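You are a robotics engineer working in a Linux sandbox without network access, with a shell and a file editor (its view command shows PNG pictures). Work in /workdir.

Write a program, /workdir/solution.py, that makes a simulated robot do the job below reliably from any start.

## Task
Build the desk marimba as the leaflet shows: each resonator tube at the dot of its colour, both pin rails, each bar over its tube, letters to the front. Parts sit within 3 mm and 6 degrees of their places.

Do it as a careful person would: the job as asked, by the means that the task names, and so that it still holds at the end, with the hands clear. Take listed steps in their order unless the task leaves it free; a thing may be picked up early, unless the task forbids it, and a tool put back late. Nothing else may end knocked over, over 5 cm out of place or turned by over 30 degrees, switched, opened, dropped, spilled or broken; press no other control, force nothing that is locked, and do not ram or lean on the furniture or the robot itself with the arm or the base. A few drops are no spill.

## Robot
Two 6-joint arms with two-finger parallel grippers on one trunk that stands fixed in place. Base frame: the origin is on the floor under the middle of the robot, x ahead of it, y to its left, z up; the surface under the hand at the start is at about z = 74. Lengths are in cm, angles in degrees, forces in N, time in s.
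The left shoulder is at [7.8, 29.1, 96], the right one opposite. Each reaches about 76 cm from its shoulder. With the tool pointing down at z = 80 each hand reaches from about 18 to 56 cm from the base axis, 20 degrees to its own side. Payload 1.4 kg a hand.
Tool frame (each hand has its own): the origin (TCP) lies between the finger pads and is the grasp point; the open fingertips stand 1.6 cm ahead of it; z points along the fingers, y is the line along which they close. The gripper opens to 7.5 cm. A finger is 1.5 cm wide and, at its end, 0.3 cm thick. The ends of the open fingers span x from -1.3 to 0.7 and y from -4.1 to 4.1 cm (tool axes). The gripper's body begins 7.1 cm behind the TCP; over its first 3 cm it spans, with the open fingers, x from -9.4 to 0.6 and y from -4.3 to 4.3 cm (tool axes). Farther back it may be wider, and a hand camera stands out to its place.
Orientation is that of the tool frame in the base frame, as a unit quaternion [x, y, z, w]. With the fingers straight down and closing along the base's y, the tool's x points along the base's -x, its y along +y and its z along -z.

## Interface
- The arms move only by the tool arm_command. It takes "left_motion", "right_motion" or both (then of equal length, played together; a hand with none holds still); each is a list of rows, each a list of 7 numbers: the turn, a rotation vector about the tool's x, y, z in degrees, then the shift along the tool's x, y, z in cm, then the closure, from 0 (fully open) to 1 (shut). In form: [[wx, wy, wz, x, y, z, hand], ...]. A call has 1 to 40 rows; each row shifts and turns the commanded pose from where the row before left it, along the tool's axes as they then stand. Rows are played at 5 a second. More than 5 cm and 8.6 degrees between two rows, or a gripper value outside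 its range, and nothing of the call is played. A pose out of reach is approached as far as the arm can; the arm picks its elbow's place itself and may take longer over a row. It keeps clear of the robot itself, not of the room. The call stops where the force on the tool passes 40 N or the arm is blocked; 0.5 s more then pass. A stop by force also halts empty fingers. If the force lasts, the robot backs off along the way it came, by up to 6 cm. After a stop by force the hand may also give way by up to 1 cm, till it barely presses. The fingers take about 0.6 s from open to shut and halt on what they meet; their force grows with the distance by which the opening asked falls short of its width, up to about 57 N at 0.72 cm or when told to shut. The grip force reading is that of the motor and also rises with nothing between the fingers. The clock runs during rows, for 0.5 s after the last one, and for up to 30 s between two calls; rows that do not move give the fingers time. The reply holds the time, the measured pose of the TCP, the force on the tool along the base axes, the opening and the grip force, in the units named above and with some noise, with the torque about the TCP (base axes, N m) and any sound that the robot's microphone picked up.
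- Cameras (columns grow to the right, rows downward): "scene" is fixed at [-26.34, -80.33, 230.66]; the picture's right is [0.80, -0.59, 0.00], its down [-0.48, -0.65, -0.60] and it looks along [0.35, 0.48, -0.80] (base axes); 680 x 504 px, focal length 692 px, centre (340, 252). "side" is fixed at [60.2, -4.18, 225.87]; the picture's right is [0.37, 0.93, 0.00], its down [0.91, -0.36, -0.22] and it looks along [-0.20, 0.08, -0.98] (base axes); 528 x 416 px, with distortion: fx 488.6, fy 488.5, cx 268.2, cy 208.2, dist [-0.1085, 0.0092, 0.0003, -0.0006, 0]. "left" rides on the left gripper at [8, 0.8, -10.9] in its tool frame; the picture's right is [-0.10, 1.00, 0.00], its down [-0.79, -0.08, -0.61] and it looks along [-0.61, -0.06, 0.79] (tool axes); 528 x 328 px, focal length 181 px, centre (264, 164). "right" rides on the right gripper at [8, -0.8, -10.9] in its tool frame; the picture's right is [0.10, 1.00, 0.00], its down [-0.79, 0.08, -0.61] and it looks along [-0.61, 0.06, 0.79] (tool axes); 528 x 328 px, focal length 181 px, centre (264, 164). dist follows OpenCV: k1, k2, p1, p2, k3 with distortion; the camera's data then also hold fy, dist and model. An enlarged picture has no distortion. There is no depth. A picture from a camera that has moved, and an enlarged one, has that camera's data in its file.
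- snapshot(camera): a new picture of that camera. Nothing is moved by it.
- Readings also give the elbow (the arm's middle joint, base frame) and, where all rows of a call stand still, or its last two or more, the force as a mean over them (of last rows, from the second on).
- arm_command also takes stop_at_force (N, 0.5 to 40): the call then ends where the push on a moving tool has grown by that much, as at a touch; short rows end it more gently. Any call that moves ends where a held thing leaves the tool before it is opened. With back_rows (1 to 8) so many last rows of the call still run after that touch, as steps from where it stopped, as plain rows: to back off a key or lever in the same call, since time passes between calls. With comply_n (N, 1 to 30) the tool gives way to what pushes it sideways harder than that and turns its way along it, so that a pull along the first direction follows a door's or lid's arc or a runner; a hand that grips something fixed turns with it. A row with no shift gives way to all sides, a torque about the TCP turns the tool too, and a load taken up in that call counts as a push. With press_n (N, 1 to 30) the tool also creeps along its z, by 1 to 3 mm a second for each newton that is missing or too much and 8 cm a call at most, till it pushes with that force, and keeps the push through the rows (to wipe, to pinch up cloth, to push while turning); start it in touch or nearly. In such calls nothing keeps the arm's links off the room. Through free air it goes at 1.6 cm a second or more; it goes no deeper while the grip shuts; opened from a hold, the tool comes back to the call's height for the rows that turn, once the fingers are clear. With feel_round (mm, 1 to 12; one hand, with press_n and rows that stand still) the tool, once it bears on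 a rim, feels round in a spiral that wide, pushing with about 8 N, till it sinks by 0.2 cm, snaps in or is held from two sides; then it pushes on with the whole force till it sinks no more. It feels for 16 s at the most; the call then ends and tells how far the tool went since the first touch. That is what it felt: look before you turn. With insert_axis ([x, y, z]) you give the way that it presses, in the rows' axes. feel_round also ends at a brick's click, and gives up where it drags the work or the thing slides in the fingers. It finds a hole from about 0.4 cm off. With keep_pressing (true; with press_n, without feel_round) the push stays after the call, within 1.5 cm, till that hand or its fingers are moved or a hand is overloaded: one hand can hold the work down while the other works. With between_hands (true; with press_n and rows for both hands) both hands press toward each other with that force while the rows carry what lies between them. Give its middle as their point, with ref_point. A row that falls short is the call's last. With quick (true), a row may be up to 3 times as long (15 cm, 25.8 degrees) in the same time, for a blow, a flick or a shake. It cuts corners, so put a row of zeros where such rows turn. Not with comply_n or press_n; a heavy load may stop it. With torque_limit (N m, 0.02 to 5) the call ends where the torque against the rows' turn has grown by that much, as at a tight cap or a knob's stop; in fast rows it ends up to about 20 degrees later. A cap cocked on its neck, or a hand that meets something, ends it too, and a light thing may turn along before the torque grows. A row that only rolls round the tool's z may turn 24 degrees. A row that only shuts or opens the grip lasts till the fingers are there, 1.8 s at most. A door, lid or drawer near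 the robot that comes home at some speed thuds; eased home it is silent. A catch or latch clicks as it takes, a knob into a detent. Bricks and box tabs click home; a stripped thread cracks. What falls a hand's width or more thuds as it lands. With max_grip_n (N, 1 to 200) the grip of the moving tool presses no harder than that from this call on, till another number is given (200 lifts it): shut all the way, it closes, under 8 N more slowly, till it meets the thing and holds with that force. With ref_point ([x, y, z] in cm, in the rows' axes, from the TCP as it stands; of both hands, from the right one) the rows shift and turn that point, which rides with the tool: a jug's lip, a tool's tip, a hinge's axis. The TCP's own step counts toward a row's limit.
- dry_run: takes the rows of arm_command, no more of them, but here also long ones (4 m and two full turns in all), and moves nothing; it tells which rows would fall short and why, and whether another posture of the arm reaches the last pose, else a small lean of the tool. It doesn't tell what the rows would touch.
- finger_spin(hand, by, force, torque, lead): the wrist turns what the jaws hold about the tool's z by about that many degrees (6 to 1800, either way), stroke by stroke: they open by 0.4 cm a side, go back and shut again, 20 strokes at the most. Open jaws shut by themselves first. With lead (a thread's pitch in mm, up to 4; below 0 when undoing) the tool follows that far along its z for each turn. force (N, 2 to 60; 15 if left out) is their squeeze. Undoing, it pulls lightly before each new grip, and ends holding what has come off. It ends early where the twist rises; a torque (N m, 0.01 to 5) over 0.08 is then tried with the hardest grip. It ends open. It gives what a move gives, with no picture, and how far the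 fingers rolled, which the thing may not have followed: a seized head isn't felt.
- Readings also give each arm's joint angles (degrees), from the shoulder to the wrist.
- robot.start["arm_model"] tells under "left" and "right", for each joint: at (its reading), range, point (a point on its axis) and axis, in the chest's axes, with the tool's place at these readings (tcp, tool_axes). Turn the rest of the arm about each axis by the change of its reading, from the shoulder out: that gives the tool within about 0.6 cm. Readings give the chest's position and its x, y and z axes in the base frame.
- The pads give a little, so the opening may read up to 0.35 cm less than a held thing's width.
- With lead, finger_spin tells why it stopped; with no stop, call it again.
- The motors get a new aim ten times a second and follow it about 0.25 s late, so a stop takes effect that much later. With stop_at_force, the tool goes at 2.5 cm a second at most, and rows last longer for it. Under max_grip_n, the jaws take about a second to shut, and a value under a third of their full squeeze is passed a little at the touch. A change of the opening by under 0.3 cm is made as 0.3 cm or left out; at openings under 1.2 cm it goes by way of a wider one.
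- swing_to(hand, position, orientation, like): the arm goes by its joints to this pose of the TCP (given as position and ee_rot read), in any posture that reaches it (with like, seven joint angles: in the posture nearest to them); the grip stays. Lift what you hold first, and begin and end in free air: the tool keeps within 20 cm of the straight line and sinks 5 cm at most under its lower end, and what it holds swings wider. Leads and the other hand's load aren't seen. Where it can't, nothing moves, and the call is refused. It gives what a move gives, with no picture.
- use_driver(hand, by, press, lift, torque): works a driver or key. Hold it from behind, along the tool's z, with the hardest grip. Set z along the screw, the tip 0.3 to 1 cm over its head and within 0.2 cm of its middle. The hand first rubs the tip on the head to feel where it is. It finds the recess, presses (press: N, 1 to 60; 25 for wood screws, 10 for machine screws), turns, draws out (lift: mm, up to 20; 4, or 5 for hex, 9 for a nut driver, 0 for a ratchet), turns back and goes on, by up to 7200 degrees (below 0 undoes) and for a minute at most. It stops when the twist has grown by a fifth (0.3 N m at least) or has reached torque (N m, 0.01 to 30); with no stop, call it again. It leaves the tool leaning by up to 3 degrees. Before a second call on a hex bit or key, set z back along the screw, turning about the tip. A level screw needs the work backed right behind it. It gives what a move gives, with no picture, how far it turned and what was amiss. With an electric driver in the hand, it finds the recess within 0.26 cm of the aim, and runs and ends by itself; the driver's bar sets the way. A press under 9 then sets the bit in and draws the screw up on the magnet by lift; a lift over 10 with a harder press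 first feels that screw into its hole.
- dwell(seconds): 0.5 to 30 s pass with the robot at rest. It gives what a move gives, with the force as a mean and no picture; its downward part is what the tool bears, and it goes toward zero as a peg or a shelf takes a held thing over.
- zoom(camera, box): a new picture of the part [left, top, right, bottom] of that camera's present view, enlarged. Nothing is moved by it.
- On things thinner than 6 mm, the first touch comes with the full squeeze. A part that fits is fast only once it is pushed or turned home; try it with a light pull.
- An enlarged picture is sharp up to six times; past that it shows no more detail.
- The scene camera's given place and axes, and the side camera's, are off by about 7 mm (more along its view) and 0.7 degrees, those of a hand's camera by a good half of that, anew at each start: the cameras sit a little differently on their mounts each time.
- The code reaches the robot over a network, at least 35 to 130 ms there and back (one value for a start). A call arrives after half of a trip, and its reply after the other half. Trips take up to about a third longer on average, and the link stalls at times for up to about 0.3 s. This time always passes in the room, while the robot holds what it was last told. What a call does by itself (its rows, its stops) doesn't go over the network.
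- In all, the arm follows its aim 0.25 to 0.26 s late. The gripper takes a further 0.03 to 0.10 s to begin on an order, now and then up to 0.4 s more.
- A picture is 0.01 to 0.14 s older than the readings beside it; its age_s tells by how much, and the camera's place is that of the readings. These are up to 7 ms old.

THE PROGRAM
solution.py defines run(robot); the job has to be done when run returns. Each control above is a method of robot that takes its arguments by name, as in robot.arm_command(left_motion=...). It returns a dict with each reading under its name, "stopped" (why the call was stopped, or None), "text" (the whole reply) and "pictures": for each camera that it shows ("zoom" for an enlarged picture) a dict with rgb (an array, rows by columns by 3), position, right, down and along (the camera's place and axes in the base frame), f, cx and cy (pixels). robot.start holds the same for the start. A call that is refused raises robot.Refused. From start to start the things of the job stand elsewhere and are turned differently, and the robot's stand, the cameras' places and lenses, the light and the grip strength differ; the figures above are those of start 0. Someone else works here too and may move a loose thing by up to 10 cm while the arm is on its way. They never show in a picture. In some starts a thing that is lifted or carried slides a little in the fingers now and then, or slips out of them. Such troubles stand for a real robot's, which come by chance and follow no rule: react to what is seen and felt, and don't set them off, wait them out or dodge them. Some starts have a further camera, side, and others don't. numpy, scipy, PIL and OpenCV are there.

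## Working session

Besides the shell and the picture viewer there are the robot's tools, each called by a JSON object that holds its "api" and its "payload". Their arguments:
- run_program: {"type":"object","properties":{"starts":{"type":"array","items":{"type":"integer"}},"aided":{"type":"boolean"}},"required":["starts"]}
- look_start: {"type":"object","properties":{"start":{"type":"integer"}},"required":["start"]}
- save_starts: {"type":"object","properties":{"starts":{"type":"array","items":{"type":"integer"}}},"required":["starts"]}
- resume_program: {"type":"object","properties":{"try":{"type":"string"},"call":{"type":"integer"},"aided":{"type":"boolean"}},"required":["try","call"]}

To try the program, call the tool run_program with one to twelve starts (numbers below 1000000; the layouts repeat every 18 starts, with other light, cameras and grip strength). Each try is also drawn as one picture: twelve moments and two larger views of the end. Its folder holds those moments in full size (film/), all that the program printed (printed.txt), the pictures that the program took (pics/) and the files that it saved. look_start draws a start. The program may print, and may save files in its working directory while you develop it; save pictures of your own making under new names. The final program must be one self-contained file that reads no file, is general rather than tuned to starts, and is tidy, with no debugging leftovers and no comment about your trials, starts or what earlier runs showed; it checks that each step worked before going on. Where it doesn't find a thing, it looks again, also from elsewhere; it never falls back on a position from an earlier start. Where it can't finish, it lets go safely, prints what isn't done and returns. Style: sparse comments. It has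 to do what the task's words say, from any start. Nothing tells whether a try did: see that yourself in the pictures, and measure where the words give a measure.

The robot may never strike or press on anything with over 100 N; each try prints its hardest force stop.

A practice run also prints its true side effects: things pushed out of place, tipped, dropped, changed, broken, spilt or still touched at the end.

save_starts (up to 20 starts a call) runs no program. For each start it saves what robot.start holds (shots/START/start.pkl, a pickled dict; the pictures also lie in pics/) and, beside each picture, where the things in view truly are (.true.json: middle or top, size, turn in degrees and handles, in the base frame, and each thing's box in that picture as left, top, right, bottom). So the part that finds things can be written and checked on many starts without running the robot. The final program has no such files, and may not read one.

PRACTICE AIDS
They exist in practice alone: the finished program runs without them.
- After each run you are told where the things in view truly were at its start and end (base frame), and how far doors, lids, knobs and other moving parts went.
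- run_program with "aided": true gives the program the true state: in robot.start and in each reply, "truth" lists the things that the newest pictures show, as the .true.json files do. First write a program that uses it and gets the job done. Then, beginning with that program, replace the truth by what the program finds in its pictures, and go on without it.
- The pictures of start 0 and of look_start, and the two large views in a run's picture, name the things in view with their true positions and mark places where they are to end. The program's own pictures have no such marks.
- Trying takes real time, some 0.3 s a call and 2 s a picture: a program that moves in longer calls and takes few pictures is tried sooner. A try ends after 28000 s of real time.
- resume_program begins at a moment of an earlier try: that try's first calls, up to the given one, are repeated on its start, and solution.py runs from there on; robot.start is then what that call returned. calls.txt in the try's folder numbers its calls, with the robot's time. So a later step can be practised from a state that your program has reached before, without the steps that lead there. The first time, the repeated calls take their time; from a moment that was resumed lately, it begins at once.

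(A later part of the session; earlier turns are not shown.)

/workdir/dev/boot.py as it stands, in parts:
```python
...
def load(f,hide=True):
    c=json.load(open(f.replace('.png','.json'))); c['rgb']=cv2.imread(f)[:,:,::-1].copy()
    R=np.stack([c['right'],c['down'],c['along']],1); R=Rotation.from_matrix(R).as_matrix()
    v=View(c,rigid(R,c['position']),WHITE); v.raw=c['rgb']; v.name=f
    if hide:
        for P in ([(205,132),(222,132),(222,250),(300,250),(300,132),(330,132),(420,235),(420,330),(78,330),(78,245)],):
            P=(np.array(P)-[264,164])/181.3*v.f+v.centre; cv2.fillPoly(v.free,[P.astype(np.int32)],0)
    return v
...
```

```bash
cd /workdir; cat src/c_vision.py; cat dev/boot.py; cat dev/base0.py
```

```text
# ---------------------------------------------------------------- seeing


def cast(solid, origin, rays):
    """Depth at which each ray meets the solid, inf where it misses."""
    o = origin - (solid.x, solid.y, 0)
    rays = np.where(np.abs(rays) < 1e-9, 1e-9, rays)
    a, b = (solid.low - o[2]) / rays[:, 2], (solid.high - o[2]) / rays[:, 2]
    near, far = np.minimum(a, b), np.maximum(a, b)
    if solid.round:
        square, middle = (rays[:, :2] ** 2).sum(1), -rays[:, :2] @ o[:2]
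        gap = middle ** 2 - square * (o[:2] @ o[:2] - solid.half[0] ** 2)
        root = np.sqrt(np.maximum(gap, 0))
        near = np.maximum(near, (middle - root) / square)
        far = np.minimum(far, (middle + root) / square)
    else:
        for i in (0, 1):
            a, b = (-solid.half[i] - o[i]) / rays[:, i], (solid.half[i] - o[i]) / rays[:, i]
            near, far = np.maximum(near, np.minimum(a, b)), np.minimum(far, np.maximum(a, b))
    hit = (near < far) & (near > 0)
    in_hole = np.zeros(len(rays), bool)
    for x, y, radius in solid.holes:
        enters = norm(o[:2] + near[:, None] * rays[:, :2] - (x, y)) < radius
        leaves = norm(o[:2] + far[:, None] * rays[:, :2] - (x, y)) < radius
        hit &= ~(enters & leaves)
        in_hole |= enters
    return np.where(hit, near, np.inf), in_hole


def outline(solid, eye, step):
    """Points and tangents along the solid's edges as seen from the eye."""
    points, tangents = [], []

    def line(a, b):
        a, b = np.array(a, float), np.array(b, float)
        count = int(norm(b - a) / step + 0.5)
        if count:
            points.append(a + np.outer((np.arange(count) + 0.5) / count, b - a))
            tangents.append(np.tile(unit(b - a), (count, 1)))

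    def circle(x, y, z, radius):
        rim = ring(x, y, z, radius, max(14, int(2 * np.pi * radius / step)))
        points.append(rim)
        tangents.append(np.cross(UP, rim - (x, y, z)) / radius)

    levels = (solid.high, solid.low) if solid.high - solid.low > 0.1 else (solid.high,)
    if solid.round:
        radius = solid.half[0]
        for z in levels if radius > 0.35 else ():
            circle(0, 0, z, radius)
        to_eye = eye[:2] - (solid.x, solid.y)
        if norm(to_eye) > radius:
            for side in (-1, 1):
                a = np.radians(heading(to_eye)) + side * np.arccos(radius / norm(to_eye))
                x, y = radius * np.cos(a), radius * np.sin(a)
                line((x, y, solid.low), (x, y, solid.high))
    else:
        corners = np.array([(-1, -1), (1, -1), (1, 1), (-1, 1)]) * solid.half
        for a, b in zip(corners, np.roll(corners, 1, 0)):
            line((*a, solid.low), (*a, solid.high))
            for z in levels:
                line((*a, z), (*b, z))
    for (x, y, radius), z in itertools.product(solid.holes, levels):
        circle(x, y, z, radius)
    if not points:
        return np.zeros((0, 3)), np.zeros((0, 3))
    return np.vstack(points) + (solid.x, solid.y, 0), np.vstack(tangents)


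def shade(rgb):
    """Red share, blue share and log brightness of white-balanced colours."""
    rgb = rgb + 0.03
    total = rgb.sum(-1)
    return np.stack([rgb[..., 0] / total, rgb[..., 2] / total, np.log(total / 3)], -1)


def likeness(shades, material):
    off = shades - SHADE_MEAN[material]
    far = (np.einsum("...i,...ij->...j", off, SHADE_WEIGHT[material]) * off).sum(-1)
    return (1 + far / 6) ** -4.0


class View:
    """One picture, with the camera's pose in the base frame."""

    def __init__(self, picture, pose, white, hidden=()):
        self.rgb = picture["rgb"].astype(np.float32) / np.asarray(white, np.float32)
        self.f, self.centre = picture["f"], np.array([picture["cx"], picture["cy"]])
        self.size = np.array(self.rgb.shape[1::-1])
        self.pose = pose
        self.free = np.ones(self.rgb.shape[:2], np.uint8)
        for corners in hidden:
            hull = cv2.convexHull(np.clip(self.project(corners), -1e4, 1e4).astype(np.int32))
            cv2.fillConvexPoly(self.free, hull, 0)
        self.free[[0, 1, -2, -1]] = 0
        self.free[:, [0, 1, -2, -1]] = 0
        self._shares = None

    def project(self, points):
        q = (points - self.pose[:3, 3]) @ self.pose[:3, :3]
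        return self.centre + self.f * q[..., :2] / np.maximum(q[..., 2:], 0.05)

    def rays(self, pixels):
        flat = (pixels - self.centre) / self.f
        return np.c_[flat, np.ones(len(flat))] @ self.pose[:3, :3].T

    def at_height(self, pixels, z):
        rays = self.rays(pixels)
        depth = (z - self.pose[2, 3]) / np.minimum(rays[:, 2], -1e-3)
        return self.pose[:3, 3] + rays * depth[:, None]

    def cells(self, pixels):
        cell = np.clip(pixels, 0, self.size - 1).astype(int)
        return cell[..., 1], cell[..., 0]

    def sees(self, pixels):
        return self.free[self.cells(pixels)] > 0

    def colours(self, pixels):
        pixels = (pixels - 0.5).astype(np.float32)
        return cv2.remap(self.rgb, pixels[..., 0], pixels[..., 1], cv2.INTER_LINEAR,
                         borderMode=cv2.BORDER_REPLICATE)

    @property
    def shares(self):
        """For each material, how likely each pixel shows it."""
        if self._shares is None:
            shades = shade(cv2.GaussianBlur(self.rgb, (0, 0), 0.7))
            like = np.stack([likeness(shades, m) for m in range(len(SHADE_MEAN))])
            self._shares = like / (like.sum(0) + 1e-4)
        return self._shares


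def visible_edges(view, bodies, others, step):
    """Edge points of the bodies that part two materials, with the materials on either side.

    Bodies and others are lists of (solids, pose); others only hide or back the edges.
    """
    eye = view.pose[:3, 3]
    points, tangents, owners, index = [], [], [], 0
    for solids, pose in bodies:
        local = apply(inverse(pose), eye)
        for solid in solids:
            p, t = outline(solid, local, step)
            points.append(apply(pose, p))
            tangents.append(t @ pose[:3, :3].T)
            owners.append(np.full(len(p), index))
            index += 1
    points, tangents, owners = np.vstack(points), np.vstack(tangents), np.concatenate(owners)
    keep = view.sees(view.project(points))
    points, tangents, owners = points[keep], tangents[keep], owners[keep]
    pixels = view.project(points)
    normals = unit(view.project(points + 0.01 * tangents) - pixels)[:, ::-1] * (1, -1)
    rays = view.rays(np.vstack([pixels + s * normals for s in (-2.0, -0.3, 0.3, 2.0)]))
    depth, material = np.full(len(rays), np.inf), np.full(len(rays), GREY)
    owner, index = np.full(len(rays), -1), 0
    for solids, pose in list(bodies) + list(others):
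        local, local_rays = apply(inverse(pose), eye), rays @ pose[:3, :3]
        for solid in solids:
            d, in_hole = cast(solid, local, local_rays)
            nearer = d < depth
            depth[nearer] = d[nearer]
            material[nearer] = np.where(in_hole[nearer], solid.lining, solid.material)
            owner[nearer] = np.where(in_hole[nearer], -1, index)
            index += 1
    depth, material, owner = depth.reshape(4, -1), material.reshape(4, -1), owner.reshape(4, -1)
    flip = owner[1] != owners
    normals[flip] *= -1
    for table in (depth, material, owner):
        table[:, flip] = table[::-1, flip]
    own_depth = (points - eye) @ view.pose[:3, 2]
    keep = ((owner[1] == owners) & (material[0] == material[1]) & (material[2] == material[3])
            & CONTRAST[material[1], material[2]]
            & (depth[1] > own_depth - 0.6) & (depth[2] > own_depth - 0.3))
    return points[keep], normals[keep], material[1, keep], material[2, keep], owners[keep]


def match_edges(view, points, normals, inner, outer, reach):
    """Offset along each normal, in pixels, of the matching edge, and how sure the match is."""
    pixels = view.project(points)
    steps = np.arange(-reach - 3, reach + 4.0)
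    line = pixels[:, None] + steps[:, None] * normals[:, None]
    along = (normals[:, ::-1] * (1, -1))[:, None]
    rgb = (view.colours(line - along) + view.colours(line) + view.colours(line + along)) / 3
    shades = shade(rgb)
    own, other = likeness(shades, inner[:, None]), likeness(shades, outer[:, None])
    inside = own / (own + other + 0.003)
    outside = (other + 0.001) / (own + other + 0.003)
    slope = norm(rgb[:, 2:] - rgb[:, :-2])
    contrast = slope / (norm(rgb[:, 2:] + rgb[:, :-2]) / 2 + 0.1)
    left, mid, right = slope[:, 1:-3], slope[:, 2:-2], slope[:, 3:-1]
    seen = view.sees(line)
    sure = (np.maximum(inside[:, 1:-5], inside[:, :-6]) * np.maximum(outside[:, 5:-1], outside[:, 6:])
            * np.tanh(contrast[:, 2:-2] / 0.2) * ((mid >= left) & (mid > right))
            * (seen[:, :-6] & seen[:, 6:]))
    best = np.argmax(sure * np.exp(-0.7 * (steps[3:-3] / reach) ** 2), 1)
    at = np.arange(len(best)), best
    fine = 0.5 * (right[at] - left[at]) / np.maximum(2 * mid[at] - left[at] - right[at], 1e-6)
    return steps[3:-3][best] + np.clip(fine, -0.5, 0.5), sure[at]


Fit = namedtuple("Fit", "pose quality count")


def fit(views, bodies, pose, loose, others=(), search=1.0, step=0.4):
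    """Refines the pose of rigidly joined bodies by their edges.

    loose gives the spread of the starting pose: tilt and yaw in degrees, sideways and height in cm.
    Quality is the share of the expected edges that was found in place.
    """
    start = pose
    weight = np.diag(1 / np.array([loose[0], loose[0], loose[1], loose[2], loose[2], loose[3]]) ** 2)
    spans = [s for s in (search, search, search / 2, search / 4) if s > 0.2] + [0.2, 0.15]
    quality, count = 0.0, 0
    for span in spans:
        placed = [(solids, pose @ at) for solids, at in bodies]
        found, count = [], 0
        for view in views:
            points, normals, inner, outer, _ = visible_edges(view, placed, others, step)
            if len(points):
                scale = view.f / np.median((points - view.pose[:3, 3]) @ view.pose[:3, 2])
                reach = int(np.clip(span * scale, 3, 45))
                offset, sure = match_edges(view, points, normals, inner, outer, reach)
                target = view.project(points) + offset[:, None] * normals
                good = sure > 0.12
                found.append((view, apply(inverse(pose), points[good]), normals[good], target[good],
                              sure[good], reach))
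                count += len(points)
        if sum(len(f[1]) for f in found) < 8:
            return Fit(pose, 0.0, count)
        for tighten in (0.6, 0.4, 0.25, 0.15, 0.15):
            drift = np.r_[turn_of(pose[:3, :3] @ start[:3, :3].T), pose[:3, 3] - start[:3, 3]]
            lhs, rhs, close = weight.copy(), -weight @ drift, 0
            for view, local, normals, target, sure, reach in found:
                points = apply(pose, local)
                error = ((target - view.project(points)) * normals).sum(1)
                q = (points - view.pose[:3, 3]) @ view.pose[:3, :3]
                pull = np.c_[normals, -(normals * q[:, :2]).sum(1) / q[:, 2]] * (view.f / q[:, 2:])
                pull = pull @ view.pose[:3, :3].T
                rows = np.c_[np.radians(np.cross(points - pose[:3, 3], pull)), pull]
                spread = max(0.6, tighten * reach)
                w = sure / (1 + (error / spread) ** 2) ** 1.5 / (1 + spread ** 2)
                lhs += rows.T @ (rows * w[:, None])
                rhs += rows.T @ (w * error)
                close += (np.abs(error) < np.maximum(1.0, 0.07 * view.f / q[:, 2])).sum()
            change = np.linalg.solve(lhs, rhs)
            pose = rigid(turn(change[:3]) @ pose[:3, :3], pose[:3, 3] + change[3:])
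            quality = close / count
    return Fit(pose, quality, count)


def probes(solids, rest):
    """Points on top of a resting body, by material, and points just beside it."""
    corners = apply(rest, np.vstack([grid((s.x - s.half[0], s.x + s.half[0]),
                                          (s.y - s.half[1], s.y + s.half[1]), (s.low, s.high))
                                     for s in solids]))
    low, high = corners.min(0) - 1.5, corners.max(0) + 1.5
    xs, ys = np.arange(low[0], high[0], 0.2), np.arange(low[1], high[1], 0.2)
    eye = 2000 * UP
    rays = unit(grid(xs, ys, [0]) - eye)
    depth, material = np.full(len(rays), np.inf), np.full(len(rays), GREY)
    for solid in solids:
        d, in_hole = cast(solid, apply(inverse(rest), eye), rays @ rest[:3, :3])
        material[d < depth] = np.where(in_hole, solid.lining, solid.material)[d < depth]
        depth = np.minimum(depth, d)
    plain = np.isin(material, (GREY, METAL))
    points = eye + rays * np.where(plain, np.median(depth[~plain]), depth)[:, None]
    away = cv2.distanceTransform(plain.reshape(len(xs), -1).astype(np.uint8), cv2.DIST_L2, 3).ravel()
    rng = np.random.default_rng(0)
    groups = {m: rng.permutation(points[material == m])[:int(2 * np.sqrt((material == m).sum()))]
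              for m in np.unique(material) if m not in (GREY, METAL, BORE, BRASS)}
    return groups, rng.permutation(points[(away > 3) & (away < 6)])[:40]


def candidates(view, solids, rest, key, sweep, allowed, most=3):
    """Likely poses of a body that lies as in rest, but anywhere and turned by up to sweep."""
    groups, beside = probes(solids, rest)
    if key not in groups:
        return []
    anchor = groups[key][np.argmin(norm(groups[key] - groups[key].mean(0)))]
    seeds = view.at_height(np.argwhere((view.shares[key] > 0.4) & (view.free > 0))[:, ::-1] + 0.5, anchor[2])
    seeds = seeds[allowed(seeds)]
    for cell in (0.3, 0.5, 0.8, 1.2, 2.0):
        seeds = seeds[np.unique(np.round(seeds[:, :2] / cell), axis=0, return_index=True)[1]]
        if len(seeds) * max(sweep, 10) < 1.2e5:
            break
    if not len(seeds):
        return []
    own = view.shares[list(groups)].sum(0)
    tests = [(points, view.shares[m], np.sqrt(len(points))) for m, points in groups.items()]
    tests.append((beside, 1 - own, 5.0))
    yaws = np.arange(0, max(sweep, 0.1), np.degrees(0.5 / norm(beside - anchor).max()))
    scores = np.zeros((len(yaws), len(seeds)))
    for score, yaw in zip(scores, yaws):
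        rot = turn(0, 0, yaw)
        for points, share, weight in tests:
            cells = view.cells(view.project(seeds[:, None] + (points - anchor) @ rot.T))
            score += weight * np.log(np.where(view.free[cells], share[cells], 0.3).mean(1) + 0.05)
    scores = np.exp(scores / sum(t[2] for t in tests))
    poses = []
    for flat in np.argsort(-scores, axis=None)[:3000]:
        i, j = np.unravel_index(flat, scores.shape)
        if scores[i, j] < 0.35 or len(poses) == most:
            break
        rot = turn(0, 0, yaws[i])
        pose = rigid(rot, seeds[j] - rot @ anchor) @ rest
        if all(norm(pose[:3, 3] - p[:3, 3]) > 2.5 for p in poses):
            poses.append(pose)
    return poses


# parametric models for calibration
import numpy as np, json, cv2, glob
exec(open('/workdir/src/a_geometry.py').read())
GREY,BLACK,WOOD,ROSE,FELT,BRASS,METAL,BORE=range(8,16)
RGB=[(160,35,30),(195,100,25),(200,170,35),(45,125,45),(30,120,120),(30,65,150),(90,45,135),(205,100,150),(170,170,170),(33,34,36),(160,120,75),(82,44,32),(35,82,60),(110,80,20),(110,110,110),(35,22,15)]
exec(open('/workdir/src/c_vision.py').read())
SHADE_MEAN=shade(np.array(RGB)/180.).astype(np.float32)
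sg=np.tile([.04,.03,.35],(16,1)); sg[8]=[.015,.025,.45]; sg[9]=[.02,.025,.35]; sg[14]=[.02,.025,.8]; sg[15]=[.07,.05,.5]
SHADE_WEIGHT=np.array([np.diag(1/s**2) for s in sg],np.float32)
CONTRAST=~np.eye(16,dtype=bool)
for a,b in [(GREY,METAL),(WOOD,BRASS)]: CONTRAST[a,b]=CONTRAST[b,a]=False
Solid=namedtuple('Solid','material x y half low high round holes lining')
def box(m,x,y,w,d,lo,hi,holes=(),lining=BORE): return Solid(m,x,y,(w/2,d/2),lo,hi,False,holes,lining)
def rod(m,x,y,r,lo,hi,holes=(),lining=METAL): return Solid(m,x,y,(r,r),lo,hi,True,holes,lining)
FP=dict(pitch=4.2,pw=6.8,pz=7.55,pt=.4,hr=1.58,dy=-2.6,dr=.57,eb=1.6,w1=12.,ez=8.,e0=.3,d0=5.8,d1=4.2,dx=17.7,dwr=.3,sy=3.8,sw=1.2,s0=1.,s1=3.)
def frame(p):
    X=(np.arange(8)-3.5)*p['pitch']
    S=[box(BLACK,0,0,37-2*p['eb'],p['pw'],p['pz']-p['pt'],p['pz'],[(x,0,p['hr']) for x in X],BLACK)]
    S+=[rod(k,X[k],p['dy'],p['dr'],p['pz'],p['pz']+.01) for k in range(8)]
    S+=[box(WOOD,-18.5+p['eb']/2,0,p['eb'],15.2,p['e0'],p['ez']),box(WOOD,18.5-p['eb']/2,0,p['eb'],p['w1'],p['e0'],p['ez'])]
    S+=[box(WOOD,0,s*p['sy'],37-2*p['eb'],p['sw'],p['s0'],p['s1']) for s in(-1,1)]
    S+=[rod(METAL,a*p['dx'],s*p['d0' if a<0 else 'd1'],p['dwr'],p['ez'],9.6) for s in(-1,1) for a in(-1,1)]
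    return S
def load(f,hide=True):
    c=json.load(open(f.replace('.png','.json'))); c['rgb']=cv2.imread(f)[:,:,::-1].copy()
    R=np.stack([c['right'],c['down'],c['along']],1); R=Rotation.from_matrix(R).as_matrix()
    v=View(c,rigid(R,c['position']),WHITE); v.raw=c['rgb']; v.name=f
    if hide:
        for P in ([(205,132),(222,132),(222,250),(300,250),(300,132),(330,132),(420,235),(420,330),(78,330),(78,245)],):
            P=(np.array(P)-[264,164])/181.3*v.f+v.centre; cv2.fillPoly(v.free,[P.astype(np.int32)],0)
    return v
WHITE=(186,181,166)
def draw(v,bodies,others=(),sc=2,step=.3):
    im=cv2.resize(np.clip(v.rgb*180,0,255).astype(np.uint8)[:,:,::-1],None,fx=sc,fy=sc,interpolation=cv2.INTER_CUBIC)
    P,N,a,b,o=visible_edges(v,bodies,others,step)
    if len(P):
      off,su=match_edges(v,P,N,a,b,3)
      for q,f,s in zip(v.project(P),off,su):
        cv2.circle(im,(int((q[0]*sc-.5)*16),int((q[1]*sc-.5)*16)),12,(0,255,0) if s>.12 and abs(f)<1 else (0,0,255),-1,cv2.LINE_AA,4)
    return im
def sheet(ims,cols,f='/tmp/a.png'):
    ims=list(ims)
    while len(ims)%cols: ims.append(ims[0]*0)
    cv2.imwrite(f,np.vstack([np.hstack(ims[i:i+cols]) for i in range(0,len(ims),cols)]))
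from scipy.spatial import cKDTree
I4=np.eye(4)
def bundle(model,P,groups,free,spans=(.5,.4,.3,.2,.15,.1,.1),loose=(3,3,2,2)):
    "groups: list of [views,pose,arg]"
    P=dict(P); starts=[g[1].copy() for g in groups]
    for span in spans:
        n=len(free)+6*len(groups); A=np.zeros((n,n)); b=np.zeros(n); A[np.arange(len(free)),np.arange(len(free))]+=10; E=[]
        for gi,g in enumerate(groups):
            views,T=g[:2]; sl=np.r_[np.arange(len(free)),len(free)+6*gi+np.arange(6)]
            W=1/np.array([loose[0],loose[0],loose[1],loose[2],loose[2],loose[3]])**2
            A[sl[-6:],sl[-6:]]+=W; b[sl[-6:]]-=W*np.r_[turn_of(T[:3,:3]@starts[gi][:3,:3].T),T[:3,3]-starts[gi][:3,3]]
            for v in views:
                X,N,a,o,_=visible_edges(v,[(model(P,*g[2:]),T)],(),.25)
                if len(X)<5: continue
                sc=v.f/np.median((X-v.pose[:3,3])@v.pose[:3,2]); reach=max(3,int(span*sc))
                off,su=match_edges(v,X,N,a,o,reach); px=v.project(X); J=[]
                for k in free:
                    Q=dict(P);Q[k]+=1e-5; X2=visible_edges(v,[(model(Q,*g[2:]),T)],(),.25)[0]
                    d,ix=cKDTree(X2).query(X); J.append(np.where(d<1e-3,((v.project(X2[ix])-px)*N).sum(1)/1e-5,0))
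                for e in np.eye(6)*1e-4:
                    J.append(((v.project((X-T[:3,3])@turn(e[:3]).T+T[:3,3]+e[3:])-px)*N).sum(1)/1e-4)
                J=np.array(J).T; w=(su>.12)*su/(1+(off/max(.7,.4*reach))**2)**1.5*(v.f/362)**2
                A[np.ix_(sl,sl)]+=J.T@(J*w[:,None]); b[sl]+=J.T@(w*off); E+=list(off[su>.12])
        x=np.linalg.solve(A,b)
        for k,d in zip(free,x): P[k]+=d
        for gi,g in enumerate(groups):
            e=x[len(free)+6*gi:][:6]; g[1]=rigid(turn(e[:3])@g[1][:3,:3],g[1][:3,3]+e[3:])
    sd=np.sqrt(np.diag(np.linalg.inv(A)))
    print('med err',np.median(np.abs(E)).round(2),' '.join(f'{k}={P[k]:.3f}({s:.3f})' for k,s in zip(free,sd)))
    return P
def group(f):
    fs=sorted(glob.glob(f.rsplit('/',1)[0]+'/*.png')); i=fs.index(f); out=[f]
    for g in fs[i+1:]:
        if 'zoom' not in g: break
        out.append(g)
    return [load(g) for g in out]
FP=dict(pitch=4.15,pw=6.8,pz=7.4,pt=.6,hr=1.6,dy=-2.6,dr=.56,eb=1.5,w1=11.91,ez=8.,e0=.2,d0=5.808,d1=4.156,dx=17.75,dwr=.3,sy=4.04,sw=.9,s0=.75,s1=3.08)
RP=dict(w=1.5,L=37,h=1.2,hy=17.77,hr=.38,fw=1.2,fl=33,fh=.2,pitch=4.154,pr=.2,ph=3.7)
def rail(p):
    return [box(WOOD,0,0,p['w'],p['L'],0,p['h'],[(0,s*p['hy'],p['hr']) for s in(-1,1)]),box(FELT,0,0,p['fw'],p['fl'],p['h'],p['h']+p['fh'])]+[rod(BRASS,0,(k-3.5)*p['pitch'],p['pr'],p['h']+p['fh'],p['ph']) for k in range(8)]
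BP=dict(w=3.4,h=1.5,n=.276,hr=.33,se=1.75,sr=1.05,dl=0)
def bar(p,k):
    L=20.5-.7*k+p['dl']
    return [box(ROSE,0,0,p['w'],L,0,p['h'],[(0,s*p['n']*L,p['hr']) for s in(-1,1)]),rod(k,0,-L/2+p['se'],p['sr'],p['h'],p['h']+.01)]
TH=[7.35,6.5,5.7,5.3,4.6,4.0,3.5,3.3]
TP=dict(R=1.8,r=1.5,ri=1.38,ch=1.5,Rt=1.7,ct=.3)
def tube(p,k):
    H=TH[k]
    return [rod(k,0,0,p['R'],H-p['ch'],H,[(0,0,p['ri'])]),rod(METAL,0,0,p['r'],0,H-p['ch'])]
FP.update(pitch=4.125,pz=7.42,pt=.57,hr=1.59,eb=1.6,w1=11.85,e0=.35,dx=17.7,sy=4.02,d0=5.82,d1=4.17)
exec(open('/workdir/src/d_kinematics.py').read())
RP.update(w=1.58,L=37.2,h=1.22,hy=17.72,hr=.35,fh=.24,pitch=4.13)
BP.update(hr=.3,se=1.7,sr=1.07); TP.update(ri=1.39,ch=1.45)
def labels(v,bodies):
    px=grid(np.arange(v.size[1]),np.arange(v.size[0]),[0])[:,1::-1]+.5; rays=v.rays(px); D=np.full(len(px),np.inf); M=np.full(len(px),-1)
    for S,T in bodies:
        o=apply(inverse(T),v.pose[:3,3])
        for s in S:
            q=v.project(apply(T,grid((s.x-s.half[0],s.x+s.half[0]),(s.y-s.half[1],s.y+s.half[1]),(s.low,s.high))))
            ix=np.nonzero(((px>q.min(0))&(px<q.max(0))).all(1))[0]
            d,h=cast(s,o,rays[ix]@T[:3,:3]); n=d<D[ix]; D[ix[n]]=d[n]; M[ix[n]]=np.where(h[n],s.lining,s.material)
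    return M.reshape(v.size[::-1])
def truth(s):
    T={}
    for f in glob.glob(f'/workdir/shots/{s}/pics/*.true.json'):
        for t in json.load(open(f))['things']:
            k=('F',0) if 'frame' in t['name'] else ('T',int(np.argmin(abs(np.array(TH)-t['size'][2])))) if 'tube' in t['name'] else ('B',round((20.5-t['size'][1])/.7))
            T[k]=planar(*t['centre'][:2],74,t['yaw'])
    return T
def white_of(v):
    px=grid(np.arange(2,v.size[0],4),np.arange(2,v.size[1],4),[0])[:,:2]; P=v.at_height(px,74)
    c=v.raw[v.cells(px[v.sees(px)&(P[:,0]>22)&(P[:,0]<55)&(abs(P[:,1])<45)])].astype(float)
    b=c.sum(1); return np.median(c[(b>np.percentile(b,60))],0)
import numpy as np, time, pickle, cv2
from scipy.spatial.transform import Rotation as Ro
LOG=open('log.txt','w')
def log(*a):
    print(*a,file=LOG,flush=True)
R0=np.diag([-1.,1,-1])
def orient(yaw,tilt=0,roll=0):
    return Ro.from_euler('ZYX',[yaw,-tilt,roll],degrees=True).as_matrix()@R0
class Rec:
    def __init__(s,robot):
        s.r=robot; s.n=0; s.start=robot.start; s.Refused=robot.Refused; s.last=robot.start; s.rec=[]
    def __getattr__(s,name):
        def f(**k):
            r=getattr(s.r,name)(**k); s.n+=1
            if 'left_position' in r: s.last=r
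            s.rec.append((s.n,name,{a:b for a,b in s.last.items() if a not in('pictures','text')}))
            return r
        return f
    def save(s): pickle.dump(s.rec,open('rec.pkl','wb'))
def pose(rb,h):
    return np.array(rb.last[h+'_position']),Ro.from_quat(rb.last[h+'_ee_rot']).as_matrix()
def go(rb,h,p,R,g=0,settle=2,**k):
    p0,Ra=pose(rb,h); p=np.array(p,float)
    w=Ro.from_matrix(Ra.T@R).as_rotvec(degrees=True)
    n=int(max(1,np.ceil(np.linalg.norm(p-p0)/3),np.ceil(np.linalg.norm(w)/7)))
    rows=[];Rc=Ra
    for i in range(n):
        rows.append([*(w/n),*(Rc.T@(p-p0)/n),g]); Rc=Rc@Ro.from_rotvec(w/n,degrees=True).as_matrix()
    rows+=[[0]*6+[g]]*settle
    r=rb.arm_command(**{h+'_motion':[[float(x) for x in a] for a in rows]},**k)
    p1,R1=pose(rb,h)
    log(rb.n,h,'to',p.round(2),'err',(p1-p).round(2),Ro.from_matrix(R1@R.T).as_rotvec(degrees=True).round(1),r[h+'_joint angles'],r['stopped'])
    return r
```

View /workdir/start0/pics/000_scene.png

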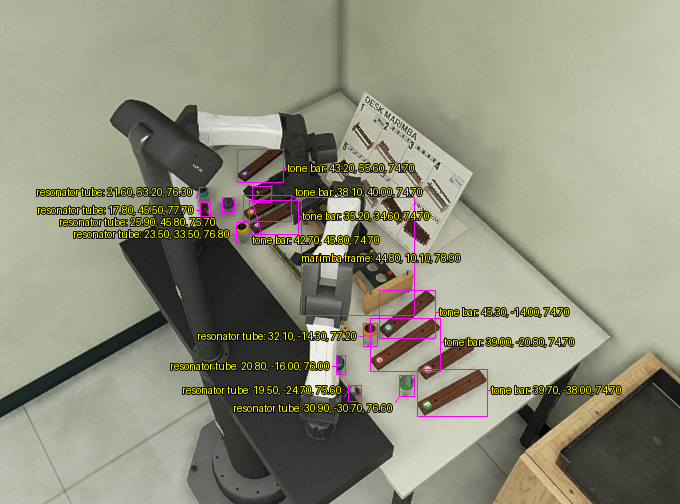

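```bash
cd /workdir; cat /tmp/tab.py; python3 /tmp/tab.py; cat solution.py | tail -50; ls runs/004_start4/pics | head -80 | tr '\n' ' '; cat dev/mont.py; ls shots/1 shots/1/pics
```

```text
import json,glob,pickle,sys
for s in map(int,sys.argv[1:]):
    T={}
    for f in glob.glob(f'shots/{s}/pics/*.true.json'):
        for t in json.load(open(f))['things']:
            T[(t['name'],tuple(t['centre']))]=t
    d=pickle.load(open(f'shots/{s}/start.pkl','rb'))
    print('==',s,list(d['pictures']),d['pictures']['scene']['position'],d['pictures']['scene']['f'],'dist' in d['pictures']['scene'],d['pictures']['left']['f'],d['pictures']['left']['rgb'].shape,'dist' in d['pictures']['left'],d['left_position'],d['right_position'],d['chest position'])
    L=sorted(T.values(),key=lambda t:(t['name'],-t['size'][2],-t['size'][1]))
    for n in sorted(set(t['name'] for t in L)):
        print('  ',n[:8],' '.join(f"({t['centre'][0]:.0f},{t['centre'][1]:.0f}"+(f",{t['yaw']:.0f})" if 'tube' not in n else ')') for t in L if t['name']==n), [t['foot_top_z'][0] for t in L if t['name']==n][0])
def pose(rb,h):
    return np.array(rb.last[h+'_position']),Ro.from_quat(rb.last[h+'_ee_rot']).as_matrix()
def go(rb,h,p,R,g=0,settle=2,**k):
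    p0,Ra=pose(rb,h); p=np.array(p,float)
    w=Ro.from_matrix(Ra.T@R).as_rotvec(degrees=True)
    n=int(max(1,np.ceil(np.linalg.norm(p-p0)/3),np.ceil(np.linalg.norm(w)/7)))
    rows=[];Rc=Ra
    for i in range(n):
        rows.append([*(w/n),*(Rc.T@(p-p0)/n),g]); Rc=Rc@Ro.from_rotvec(w/n,degrees=True).as_matrix()
    rows+=[[0]*6+[g]]*settle
    r=rb.arm_command(**{h+'_motion':[[float(x) for x in a] for a in rows]},**k)
    p1,R1=pose(rb,h)
    log(rb.n,h,'to',p.round(2),'err',(p1-p).round(2),Ro.from_matrix(R1@R.T).as_rotvec(degrees=True).round(1),r[h+'_joint angles'],r['stopped'])
    return r
def run(robot):
    rb=Rec(robot); rng=np.random.default_rng(0)
    def shot(h): rb.zoom(camera=h,box=[60,0,468,253])
    def dry(h,T):
        p,R=pose(rb,h)
        r=rb.dry_run(**{h+'_motion':[[*map(float,turn_of(R.T@T[:3,:3])),*map(float,R.T@(T[:3,3]-p)),0.4]]})
        return r['text']
    go(rb,'left',[27,38,97],orient(0)); go(rb,'right',[27,-38,97],orient(0))
    rb.snapshot(camera='scene');rb.snapshot(camera='side')
    go(rb,'left',[30,38,92],orient(0))
    for yaw,t in((0,0),(0,-20),(-90,0),(-60,0),(-45,-15)):
        for z in (76,79):
            log(yaw,t,z,dry('left',rigid(pointing(yaw,t),(14,5,z))))
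    for h in HANDS:
        s=SIDE[h]; n=0
        while n<22:
            yaw=-s*rng.uniform(-25,90); t=rng.uniform(-5,28); p=np.array([rng.uniform(36,46),s*rng.uniform(-5,25),rng.uniform(88,94)])
            if reach_margin(h,rigid(pointing(yaw,t),p))<6: continue
            go(rb,h,p,pointing(yaw,t)); shot(h); n+=1
        for yaw,t,p in ((0,0,[40,s*12,87]),(0,20,[42,s*3,87])):
            go(rb,h,p,pointing(yaw,t)); shot(h); shot(h)
            for ax,d in ((3,.15),(4,.15),(5,.3),(2,.5)):
                for sg in (1,1,-1,-1,-1,1):
                    row=[0]*7; row[ax]=sg*d
                    rb.arm_command(**{h+'_motion':[row,[0]*7]}); shot(h)
        if h=='right':
            go(rb,h,[36,-12,90],pointing(60,0)); go(rb,h,[27,-8,88],pointing(90,10)); go(rb,h,[27,-8,80],pointing(90,28))
            rb.snapshot(camera=h)
            for b in ([40,0,216,109],[176,0,352,109],[312,0,488,109]): rb.zoom(camera=h,box=b)
            go(rb,h,[27,-8,90],pointing(90,10))
        go(rb,h,[30,s*20,97],orient(0));go(rb,h,[27,s*38,97],orient(0))
    c=robot.start['pictures']['scene']
    for p in ([23,37,78],[32.5,18.5,83],[16,41,84]):
        d=np.array(p)-c['position']; u=c['cx']+c['f']*(d@c['right'])/(d@c['along']); v=c['cy']+c['f']*(d@c['down'])/(d@c['along'])
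        rb.zoom(camera='scene',box=[u-56,v-42,u+57,v+42])
    rb.save()
000_left.json 000_left.png 000_right.json 000_right.png 000_scene.json 000_scene.png 000_side.json 000_side.png 005_right.json 005_right.png 006_zoom.json 006_zoom.png 007_zoom.json 007_zoom.png 008_zoom.json 008_zoom.png 011_right.json 011_right.png 012_zoom.json 012_zoom.png 013_zoom.json 013_zoom.png 014_zoom.json 014_zoom.png 017_right.json 017_right.png 018_zoom.json 018_zoom.png 019_zoom.json 019_zoom.png 020_zoom.json 020_zoom.png 024_right.json 024_right.png 025_zoom.json 025_zoom.png 026_zoom.json 026_zoom.png 027_zoom.json 027_zoom.png 030_right.json 030_right.png 031_zoom.json 031_zoom.png 032_zoom.json 032_zoom.png 033_zoom.json 033_zoom.png 037_right.json 037_right.png 038_zoom.json 038_zoom.png 039_zoom.json 039_zoom.png 040_zoom.json 040_zoom.png 043_right.json 043_right.png 044_zoom.json 044_zoom.png 045_zoom.json 045_zoom.png 046_zoom.json 046_zoom.png 050_right.json 050_right.png 051_zoom.json 051_zoom.png 052_zoom.json 052_zoom.png 053_zoom.json 053_zoom.png 056_right.json 056_right.png 057_zoom.json 057_zoom.png 058_zoom.json 058_zoom.png 059_zoom.json 059_zoom.png import sys
from PIL import Image, ImageDraw
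# usage: mont.py out cols scale files...
out,cols,sc=sys.argv[1],int(sys.argv[2]),float(sys.argv[3]); fs=sys.argv[4:]
ims=[Image.open(f).convert('RGB') for f in fs]
ims=[i.resize((int(i.width*sc),int(i.height*sc)),Image.LANCZOS) if sc!=1 else i for i in ims]
w=max(i.width for i in ims);h=max(i.height for i in ims)
W=Image.new('RGB',(w*cols,h*((len(ims)+cols-1)//cols)))
for k,i in enumerate(ims):
    ImageDraw.Draw(i).text((3,3),'/'.join(fs[k].split('/')[-3::2]),fill=(255,255,0))
    W.paste(i,(w*(k%cols),h*(k//cols)))
W.save(out)
shots/1:
pics
start.pkl

shots/1/pics:
000_left.json
000_left.png
000_left.true.json
000_right.json
000_right.png
000_right.true.json
000_scene.json
000_scene.png
000_scene.true.json
000_side.json
000_side.png
000_side.true.json
```

```bash
cd /workdir; python3 /tmp/tab.py $(seq 0 17) | grep -v '^==' | cut -c1-170 | awk '{ if (NR%3==1) printf "S%d\n", (NR-1)/3; print }'; python3 dev/mont.py /tmp/a.png 3 1 runs/004_start4/pics/0{05,11,17,24,30,37}_right.png shots/0/pics/000_{left,right,side}.png
```

```text
S0
   marimba  (45,10,86) 74.0
   resonato (18,46) (32,-14) (24,34) (31,-31) (22,53) (21,-16) (26,46) (20,-25) 74.0
   tone bar (39,-21,-90) (38,40,-89) (43,46,-88) (40,-38,-97) (45,-14,-84) (43,56,-77) (35,35,-90) 74.0
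S1
   marimba  (47,5,-93) 74.0
   resonato (35,48) (23,-18) (25,28) (24,-42) (31,41) (31,-21) (33,28) (27,-35) 74.0
   tone bar (46,-26,-86) (46,34,-89) (47,41,-90) (45,-41,-79) (44,-18,-95) (48,48,-87) (44,28,-90) 74.0
S2
   marimba  (47,-5,-90) 74.0
   resonato (31,32) (28,-30) (38,18) (39,-55) (30,37) (35,-33) (30,22) (34,-41) 74.0
   tone bar (56,-36,-93) (52,25,-94) (49,32,-90) (60,-51,-89) (52,-28,-98) (47,40,-109) (54,19,-90) 74.0
S3
   marimba  (50,16,-88) 74.0
   resonato (23,53) (27,-15) (29,37) (24,-32) (38,58) (27,-8) (25,45) (27,-24) 74.0
   tone bar (44,-16,-90) (47,45,-92) (44,52,-87) (43,-29,-100) (50,-10,-96) (51,59,-98) (44,38,-90) 74.0
S4
   marimba  (42,9,-82) 74.0
   resonato (23,46) (29,-21) (18,35) (24,-36) (23,55) (23,-15) (24,39) (22,-28) 74.0
   tone bar (43,-22,-90) (38,39,-86) (41,47,-92) (41,-36,-117) (45,-15,-89) (40,56,-97) (35,32,-90) 74.0
S5
   marimba  (48,11,-96) 74.0
   resonato (31,46) (33,-20) (30,33) (44,-38) (34,55) (34,-14) (31,39) (30,-30) 74.0
   tone bar (49,-22,-88) (47,40,-88) (48,47,-86) (61,-37,-92) (48,-15,86) (56,57,-97) (50,34,-94) 74.0
S6
   marimba  (45,5,-112) 74.0
   resonato (23,42) (19,-25) (23,29) (25,-39) (24,51) (20,-19) (18,36) (22,-33) 74.0
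   tone bar (42,-26,-88) (41,34,-89) (41,41,-97) (46,-40,-104) (38,-20,-86) (44,52,-96) (41,28,-91) 74.0
S7
   marimba  (38,1,-90) 74.0
   resonato (23,37) (30,-30) (22,24) (22,-44) (19,46) (18,-24) (25,30) (21,-38) 74.0
   tone bar (48,-30,-95) (46,29,-91) (39,35,-88) (37,-44,-99) (37,-23,-89) (41,46,-122) (39,23,-91) 74.0
S8
   marimba  (47,16,-98) 74.0
   resonato (35,58) (27,-16) (25,38) (31,-33) (28,56) (23,-7) (32,48) (24,-25) 74.0
   tone bar (46,-16,-92) (54,44,-89) (46,52,-87) (48,-28,-87) (48,-8,-100) (48,60,-103) (44,38,-90) 74.0
S9
   marimba  (48,-2,-91) 74.0
   resonato (24,36) (23,-33) (30,24) (39,-45) (30,36) (32,-22) (23,25) (25,-40) 74.0
   tone bar (46,-30,-91) (52,30,-83) (44,36,-89) (55,-47,-113) (46,-24,-87) (45,46,-76) (47,22,-84) 74.0
S10
   marimba  (49,-0,-84) 74.0
   resonato (34,34) (23,-24) (34,26) (28,-48) (25,42) (29,-25) (28,25) (26,-38) 74.0
   tone bar (43,-31,-94) (49,30,-91) (49,36,-89) (48,-44,-79) (43,-23,-89) (50,46,-80) (50,23,-89) 74.0
S11
   marimba  (44,1,-102) 74.0
   resonato (20,36) (26,-31) (28,24) (34,-47) (26,46) (26,-24) (20,26) (27,-40) 74.0
   tone bar (41,-30,-94) (40,30,-88) (38,37,-94) (50,-45,-84) (42,-23,-92) (42,48,-105) (40,25,-90) 74.0
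S12
   marimba  (48,-1,-87) 74.0
   resonato (24,36) (23,-23) (30,23) (33,-44) (32,42) (35,-21) (27,30) (30,-38) 74.0
   tone bar (46,-31,-85) (44,30,-93) (43,36,-91) (48,-45,-103) (50,-23,-89) (46,44,-86) (49,24,-93) 74.0
S13
   marimba  (40,10,-94) 74.0
   resonato (21,47) (27,-21) (20,30) (28,-38) (18,54) (32,-14) (22,38) (20,-26) 74.0
   tone bar (44,-21,-85) (40,39,-88) (38,46,-94) (48,-34,-94) (48,-14,-94) (37,55,-73) (40,34,-90) 74.0
S14
   marimba  (49,9,-97) 74.0
   resonato (42,48) (34,-21) (32,33) (33,-38) (32,51) (32,-14) (35,40) (29,-30) 74.0
   tone bar (48,-22,-87) (53,39,-90) (58,47,-93) (47,-38,-115) (50,-15,-92) (53,57,-70) (51,32,-96) 74.0
S15
   marimba  (50,10,102) 74.0
   resonato (37,53) (29,-22) (31,34) (29,-39) (29,51) (32,-15) (24,36) (24,-22) 74.0
   tone bar (50,-21,-86) (45,40,-94) (45,46,-89) (43,-36,-114) (44,-13,-92) (50,56,-75) (44,34,-90) 74.0
S16
   marimba  (43,16,-84) 74.0
   resonato (27,52) (30,-8) (20,37) (24,-30) (22,59) (23,-10) (23,45) (28,-21) 74.0
   tone bar (46,-16,-88) (39,44,-88) (45,50,-85) (42,-32,-97) (45,-9,-92) (36,63,-107) (40,38,-90) 74.0
S17
   marimba  (49,-5,-92) 74.0
   resonato (30,32) (33,-36) (36,18) (40,-54) (36,40) (37,-27) (28,23) (35,-42) 74.0
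   tone bar (49,-35,-96) (53,24,-88) (50,31,-92) (57,-52,-106) (50,-28,-91) (56,41,-64) (50,17,-93) 74.0
```

View /tmp/a.png

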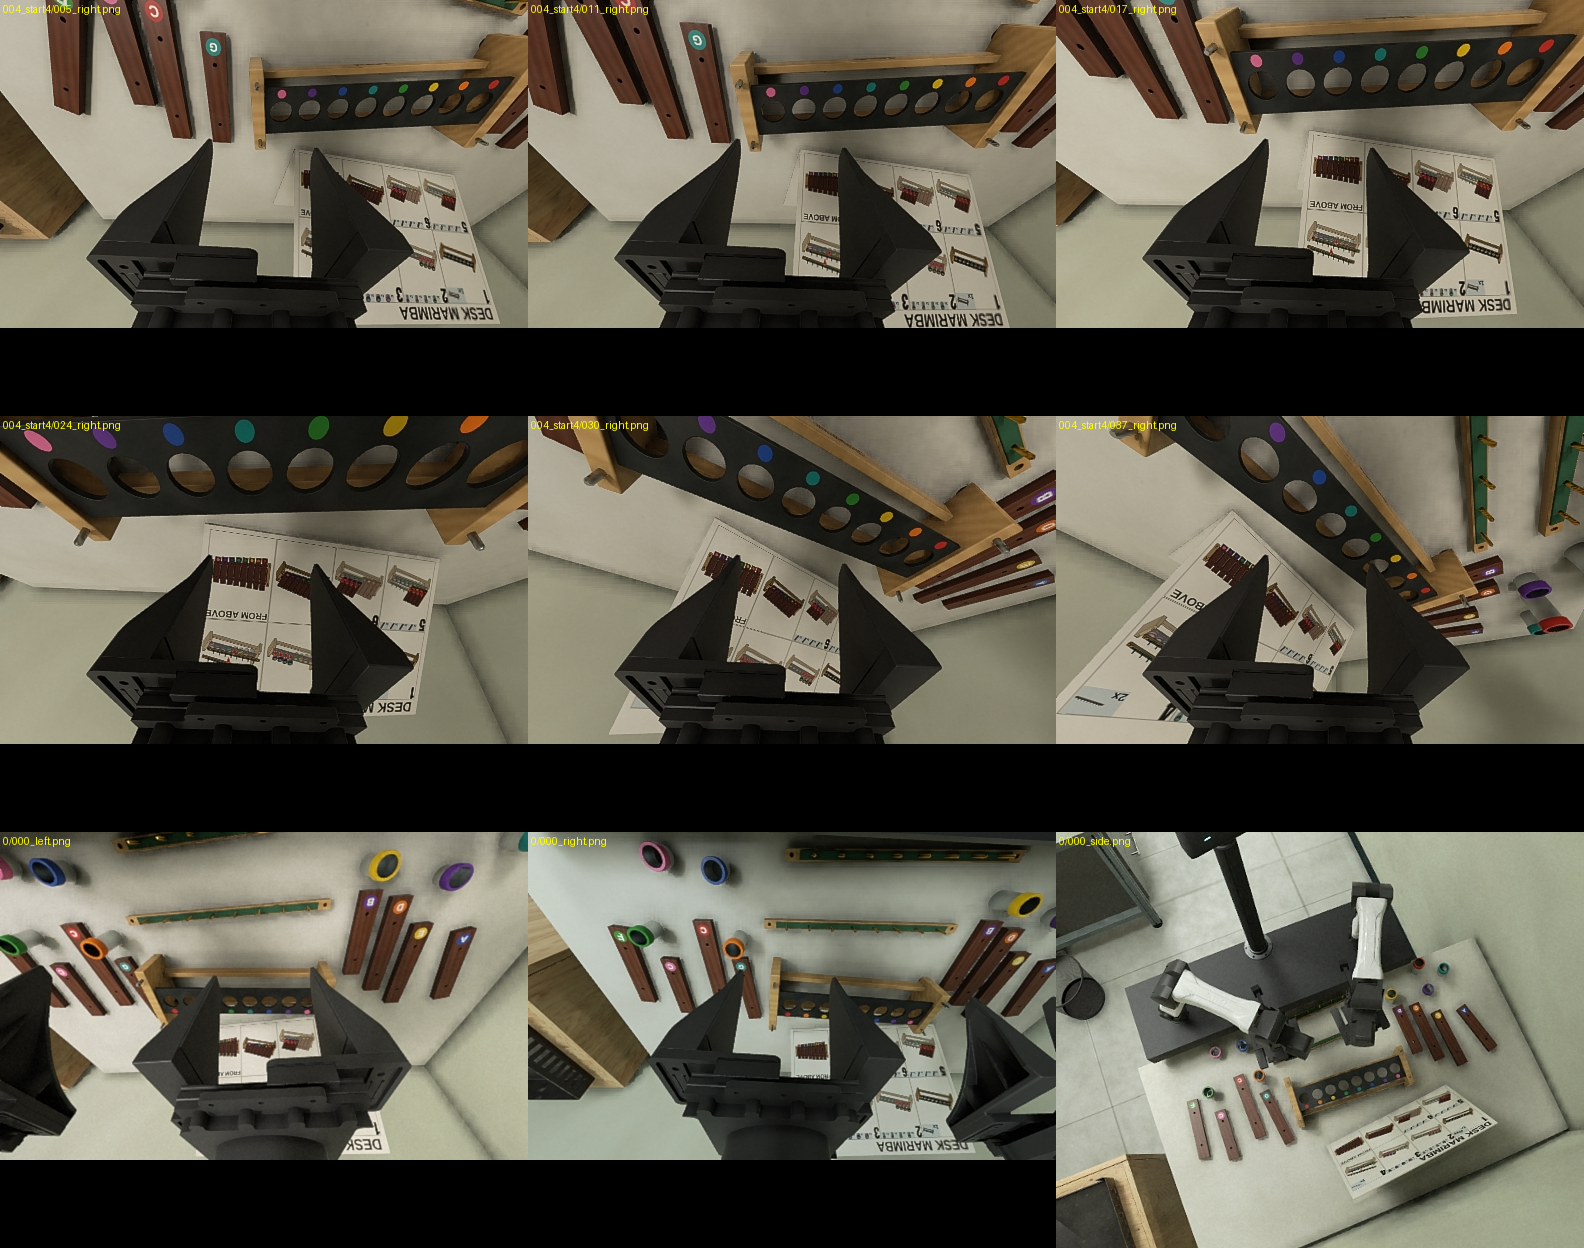

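```bash
cd /workdir; grep -v ' to \[' runs/006_start7/log.txt | head -12 | cut -c1-420; cat runs/004_start4/pics/006_zoom.json | tr -d ' \n'; echo; python3 -c "
import pickle
d=pickle.load(open('shots/1/start.pkl','rb'))
print([k for k in d]); m=d['arm_model']['left']; print(m if len(str(m))<1500 else str(m)[:1500])
c=d['pictures']['left']; print({k:v for k,v in c.items() if k!='rgb'})
for s in range(18):
    d=pickle.load(open(f'shots/{s}/start.pkl','rb')); print(s,d['left_position'],d['right_position'],list(d['pictures']),d['pictures']['scene']['position'])
"
```

```text
0 0 76 left hand would fall short: row 1 (row 1: the arm would meet the robot's body; short by 6.8 cm and 0.0 degrees; no clear posture reaches the last pose from here)
0 0 79 left hand would fall short: row 1 (row 1: the arm would meet the robot's body; short by 6.7 cm and 0.0 degrees; no clear posture reaches the last pose from here)
0 -20 76 left hand would fall short: row 1 (row 1: the arm would meet the robot's body; short by 5.7 cm and 3.0 degrees; no clear posture reaches the last pose from here; it does with the tool turned by [0.0, 30.0, 0.0] degrees about the base axes)
0 -20 79 left hand would fall short: row 1 (row 1: the arm would meet the robot's body; short by 7.7 cm and 4.0 degrees; no clear posture reaches the last pose from here)
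-90 0 76 left hand would fall short: row 1 (row 1: the arm would meet the robot's body; short by 16.7 cm and 37.0 degrees; no clear posture reaches the last pose from here)
-90 0 79 left hand would fall short: row 1 (row 1: the arm would meet the robot's body; short by 15.4 cm and 35.0 degrees; no clear posture reaches the last pose from here)
-60 0 76 left hand would fall short: row 1 (row 1: the arm would meet the robot's body; short by 15.1 cm and 22.0 degrees; no clear posture reaches the last pose from here)
-60 0 79 left hand would fall short: row 1 (row 1: the arm would meet the robot's body; short by 13.9 cm and 21.0 degrees; no clear posture reaches the last pose from here)
-45 -15 76 left hand would fall short: row 1 (row 1: the arm would meet the robot's body; short by 12.5 cm and 14.0 degrees; no clear posture reaches the last pose from here)
-45 -15 79 left hand would fall short: row 1 (row 1: the arm would meet the robot's body; short by 12.2 cm and 15.0 degrees; no clear posture reaches the last pose from here)
{"position":[33.37,-9.74,107.18],"right":[-0.1062,0.9944,0.0057],"down":[0.781,0.0798,0.6194],"along":[0.6155,0.0703,-0.7851],"f":362.7,"cx":264.0,"cy":328.0,"age_s":0.046}
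['stopped', 'text', 'clock', 'left_position', 'left_ee_rot', 'left_ft_force', 'left_wrist_torque', 'left_finger_gap', 'left_grasp_force', 'left_joint angles', 'left_elbow', 'right_position', 'right_ee_rot', 'right_ft_force', 'right_wrist_torque', 'right_finger_gap', 'right_grasp_force', 'right_joint angles', 'right_elbow', 'chest position', 'chest axes', 'pictures', 'arm_model']
{'at': [31.03, 15.76, 0.0, 84.14, 79.69, 89.95, 30.53], 'range': [[-148.0, 173.0], [-88.0, 118.0], [0.0, 0.0], [2.0, 175.0], [-88.0, 88.0], [2.0, 178.0], [-118.0, 118.0]], 'point': [[6.0, 30.0, -4.09], [7.71, 28.97, 0.0], [7.71, 28.97, 0.0], [13.86, 25.27, 25.41], [35.42, 12.29, 27.1], [38.85, 10.23, 19.73], [35.49, 12.25, 16.17]], 'axis': [[0.0, 0.0, -1.0], [0.5155, 0.8569, 0.0], [0.0, 0.0, 0.0], [0.5155, 0.8569, 0.0], [0.5155, 0.8569, 0.0], [0.8568, -0.5155, 0.0071], [-0.0056, 0.0044, 1.0]], 'slides': [False, False, False, False, False, False, False], 'tcp': [31.16, 12.23, 3.05], 'tool_axes': [[-0.9999, 0.0088, -0.0057], [0.0088, 1.0, -0.0044], [0.0056, -0.0044, -1.0]]}
{'position': array([ 23.22,  13.15, 109.92]), 'right': array([ 0.1058,  0.9943, -0.0053]), 'down': array([ 0.7833, -0.0801,  0.6166]), 'along': array([ 0.6127, -0.0694, -0.7872]), 'f': 181.3, 'cx': 264.0, 'cy': 164.0, 'age_s': 0.045}
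0 [28.92, 16.75, 99.12] [27.06, -4.9, 99.11] ['scene', 'right', 'left', 'side'] [-26.34 -80.33 230.66]
1 [31.17, 12.24, 99.06] [26.6, -7.01, 99.02] ['scene', 'right', 'left', 'side'] [  67.87 -109.72  159.39]
2 [27.68, 43.51, 98.89] [29.99, -14.67, 99.07] ['scene', 'right', 'left', 'side'] [-25.86 -85.69 231.16]
3 [31.49, 31.79, 99.04] [27.31, -1.11, 99.1] ['scene', 'right', 'left', 'side'] [ -43.1  -113.07  179.8 ]
4 [33.45, 21.01, 99.04] [30.88, -30.1, 98.98] ['scene', 'right', 'left', 'side'] [ 22.3  -94.51 233.69]
5 [34.93, 26.36, 99.02] [26.97, -4.98, 99.02] ['scene', 'right', 'left', 'side'] [ 75.88 -42.53 174.76]
6 [30.05, 14.49, 102.91] [26.35, -7.87, 99.1] ['scene', 'right', 'left', 'side'] [ 13.83 -76.73 141.55]
7 [31.23, 12.2, 99.03] [29.78, -15.27, 99.02] ['scene', 'right', 'left', 'side'] [ -9.62  45.6  170.88]
8 [29.56, 26.47, 99.01] [27.2, -1.78, 99.09] ['scene', 'right', 'left', 'side'] [ 68.81 -68.56 195.28]
9 [31.37, 11.83, 99.04] [30.62, -13.43, 99.06] ['scene', 'right', 'left', 'side'] [ -51.59 -110.89  192.9 ]
10 [29.65, 15.67, 99.01] [31.23, -11.79, 99.08] ['scene', 'right', 'left', 'side'] [-36.25 -83.16 228.24]
11 [30.08, 15.01, 99.09] [30.13, -14.65, 99.12] ['scene', 'right', 'left', 'side'] [ 71.16 -49.12 172.76]
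12 [26.09, 8.01, 99.06] [30.46, -13.71, 99.04] ['scene', 'right', 'left', 'side'] [ 46.25 -17.52 189.05]
13 [31.12, 24.57, 99.01] [26.85, -5.87, 99.0] ['scene', 'right', 'left', 'side'] [ 66.9   57.39 173.67]
14 [29.74, 15.12, 102.95] [26.81, -6.25, 99.04] ['scene', 'right', 'left', 'side'] [ 75.59 -55.08 167.39]
15 [34.11, 25.95, 99.12] [26.49, -7.66, 99.1] ['scene', 'right', 'left', 'side'] [ 64.45 -73.13 147.37]
16 [30.89, 24.62, 99.0] [27.34, -1.46, 99.08] ['scene', 'right', 'left', 'side'] [ 51.14 -86.41 178.47]
17 [27.55, 43.35, 98.69] [32.47, -22.54, 101.62] ['scene', 'right', 'left', 'side'] [-50.08 -70.19 227.15]
```

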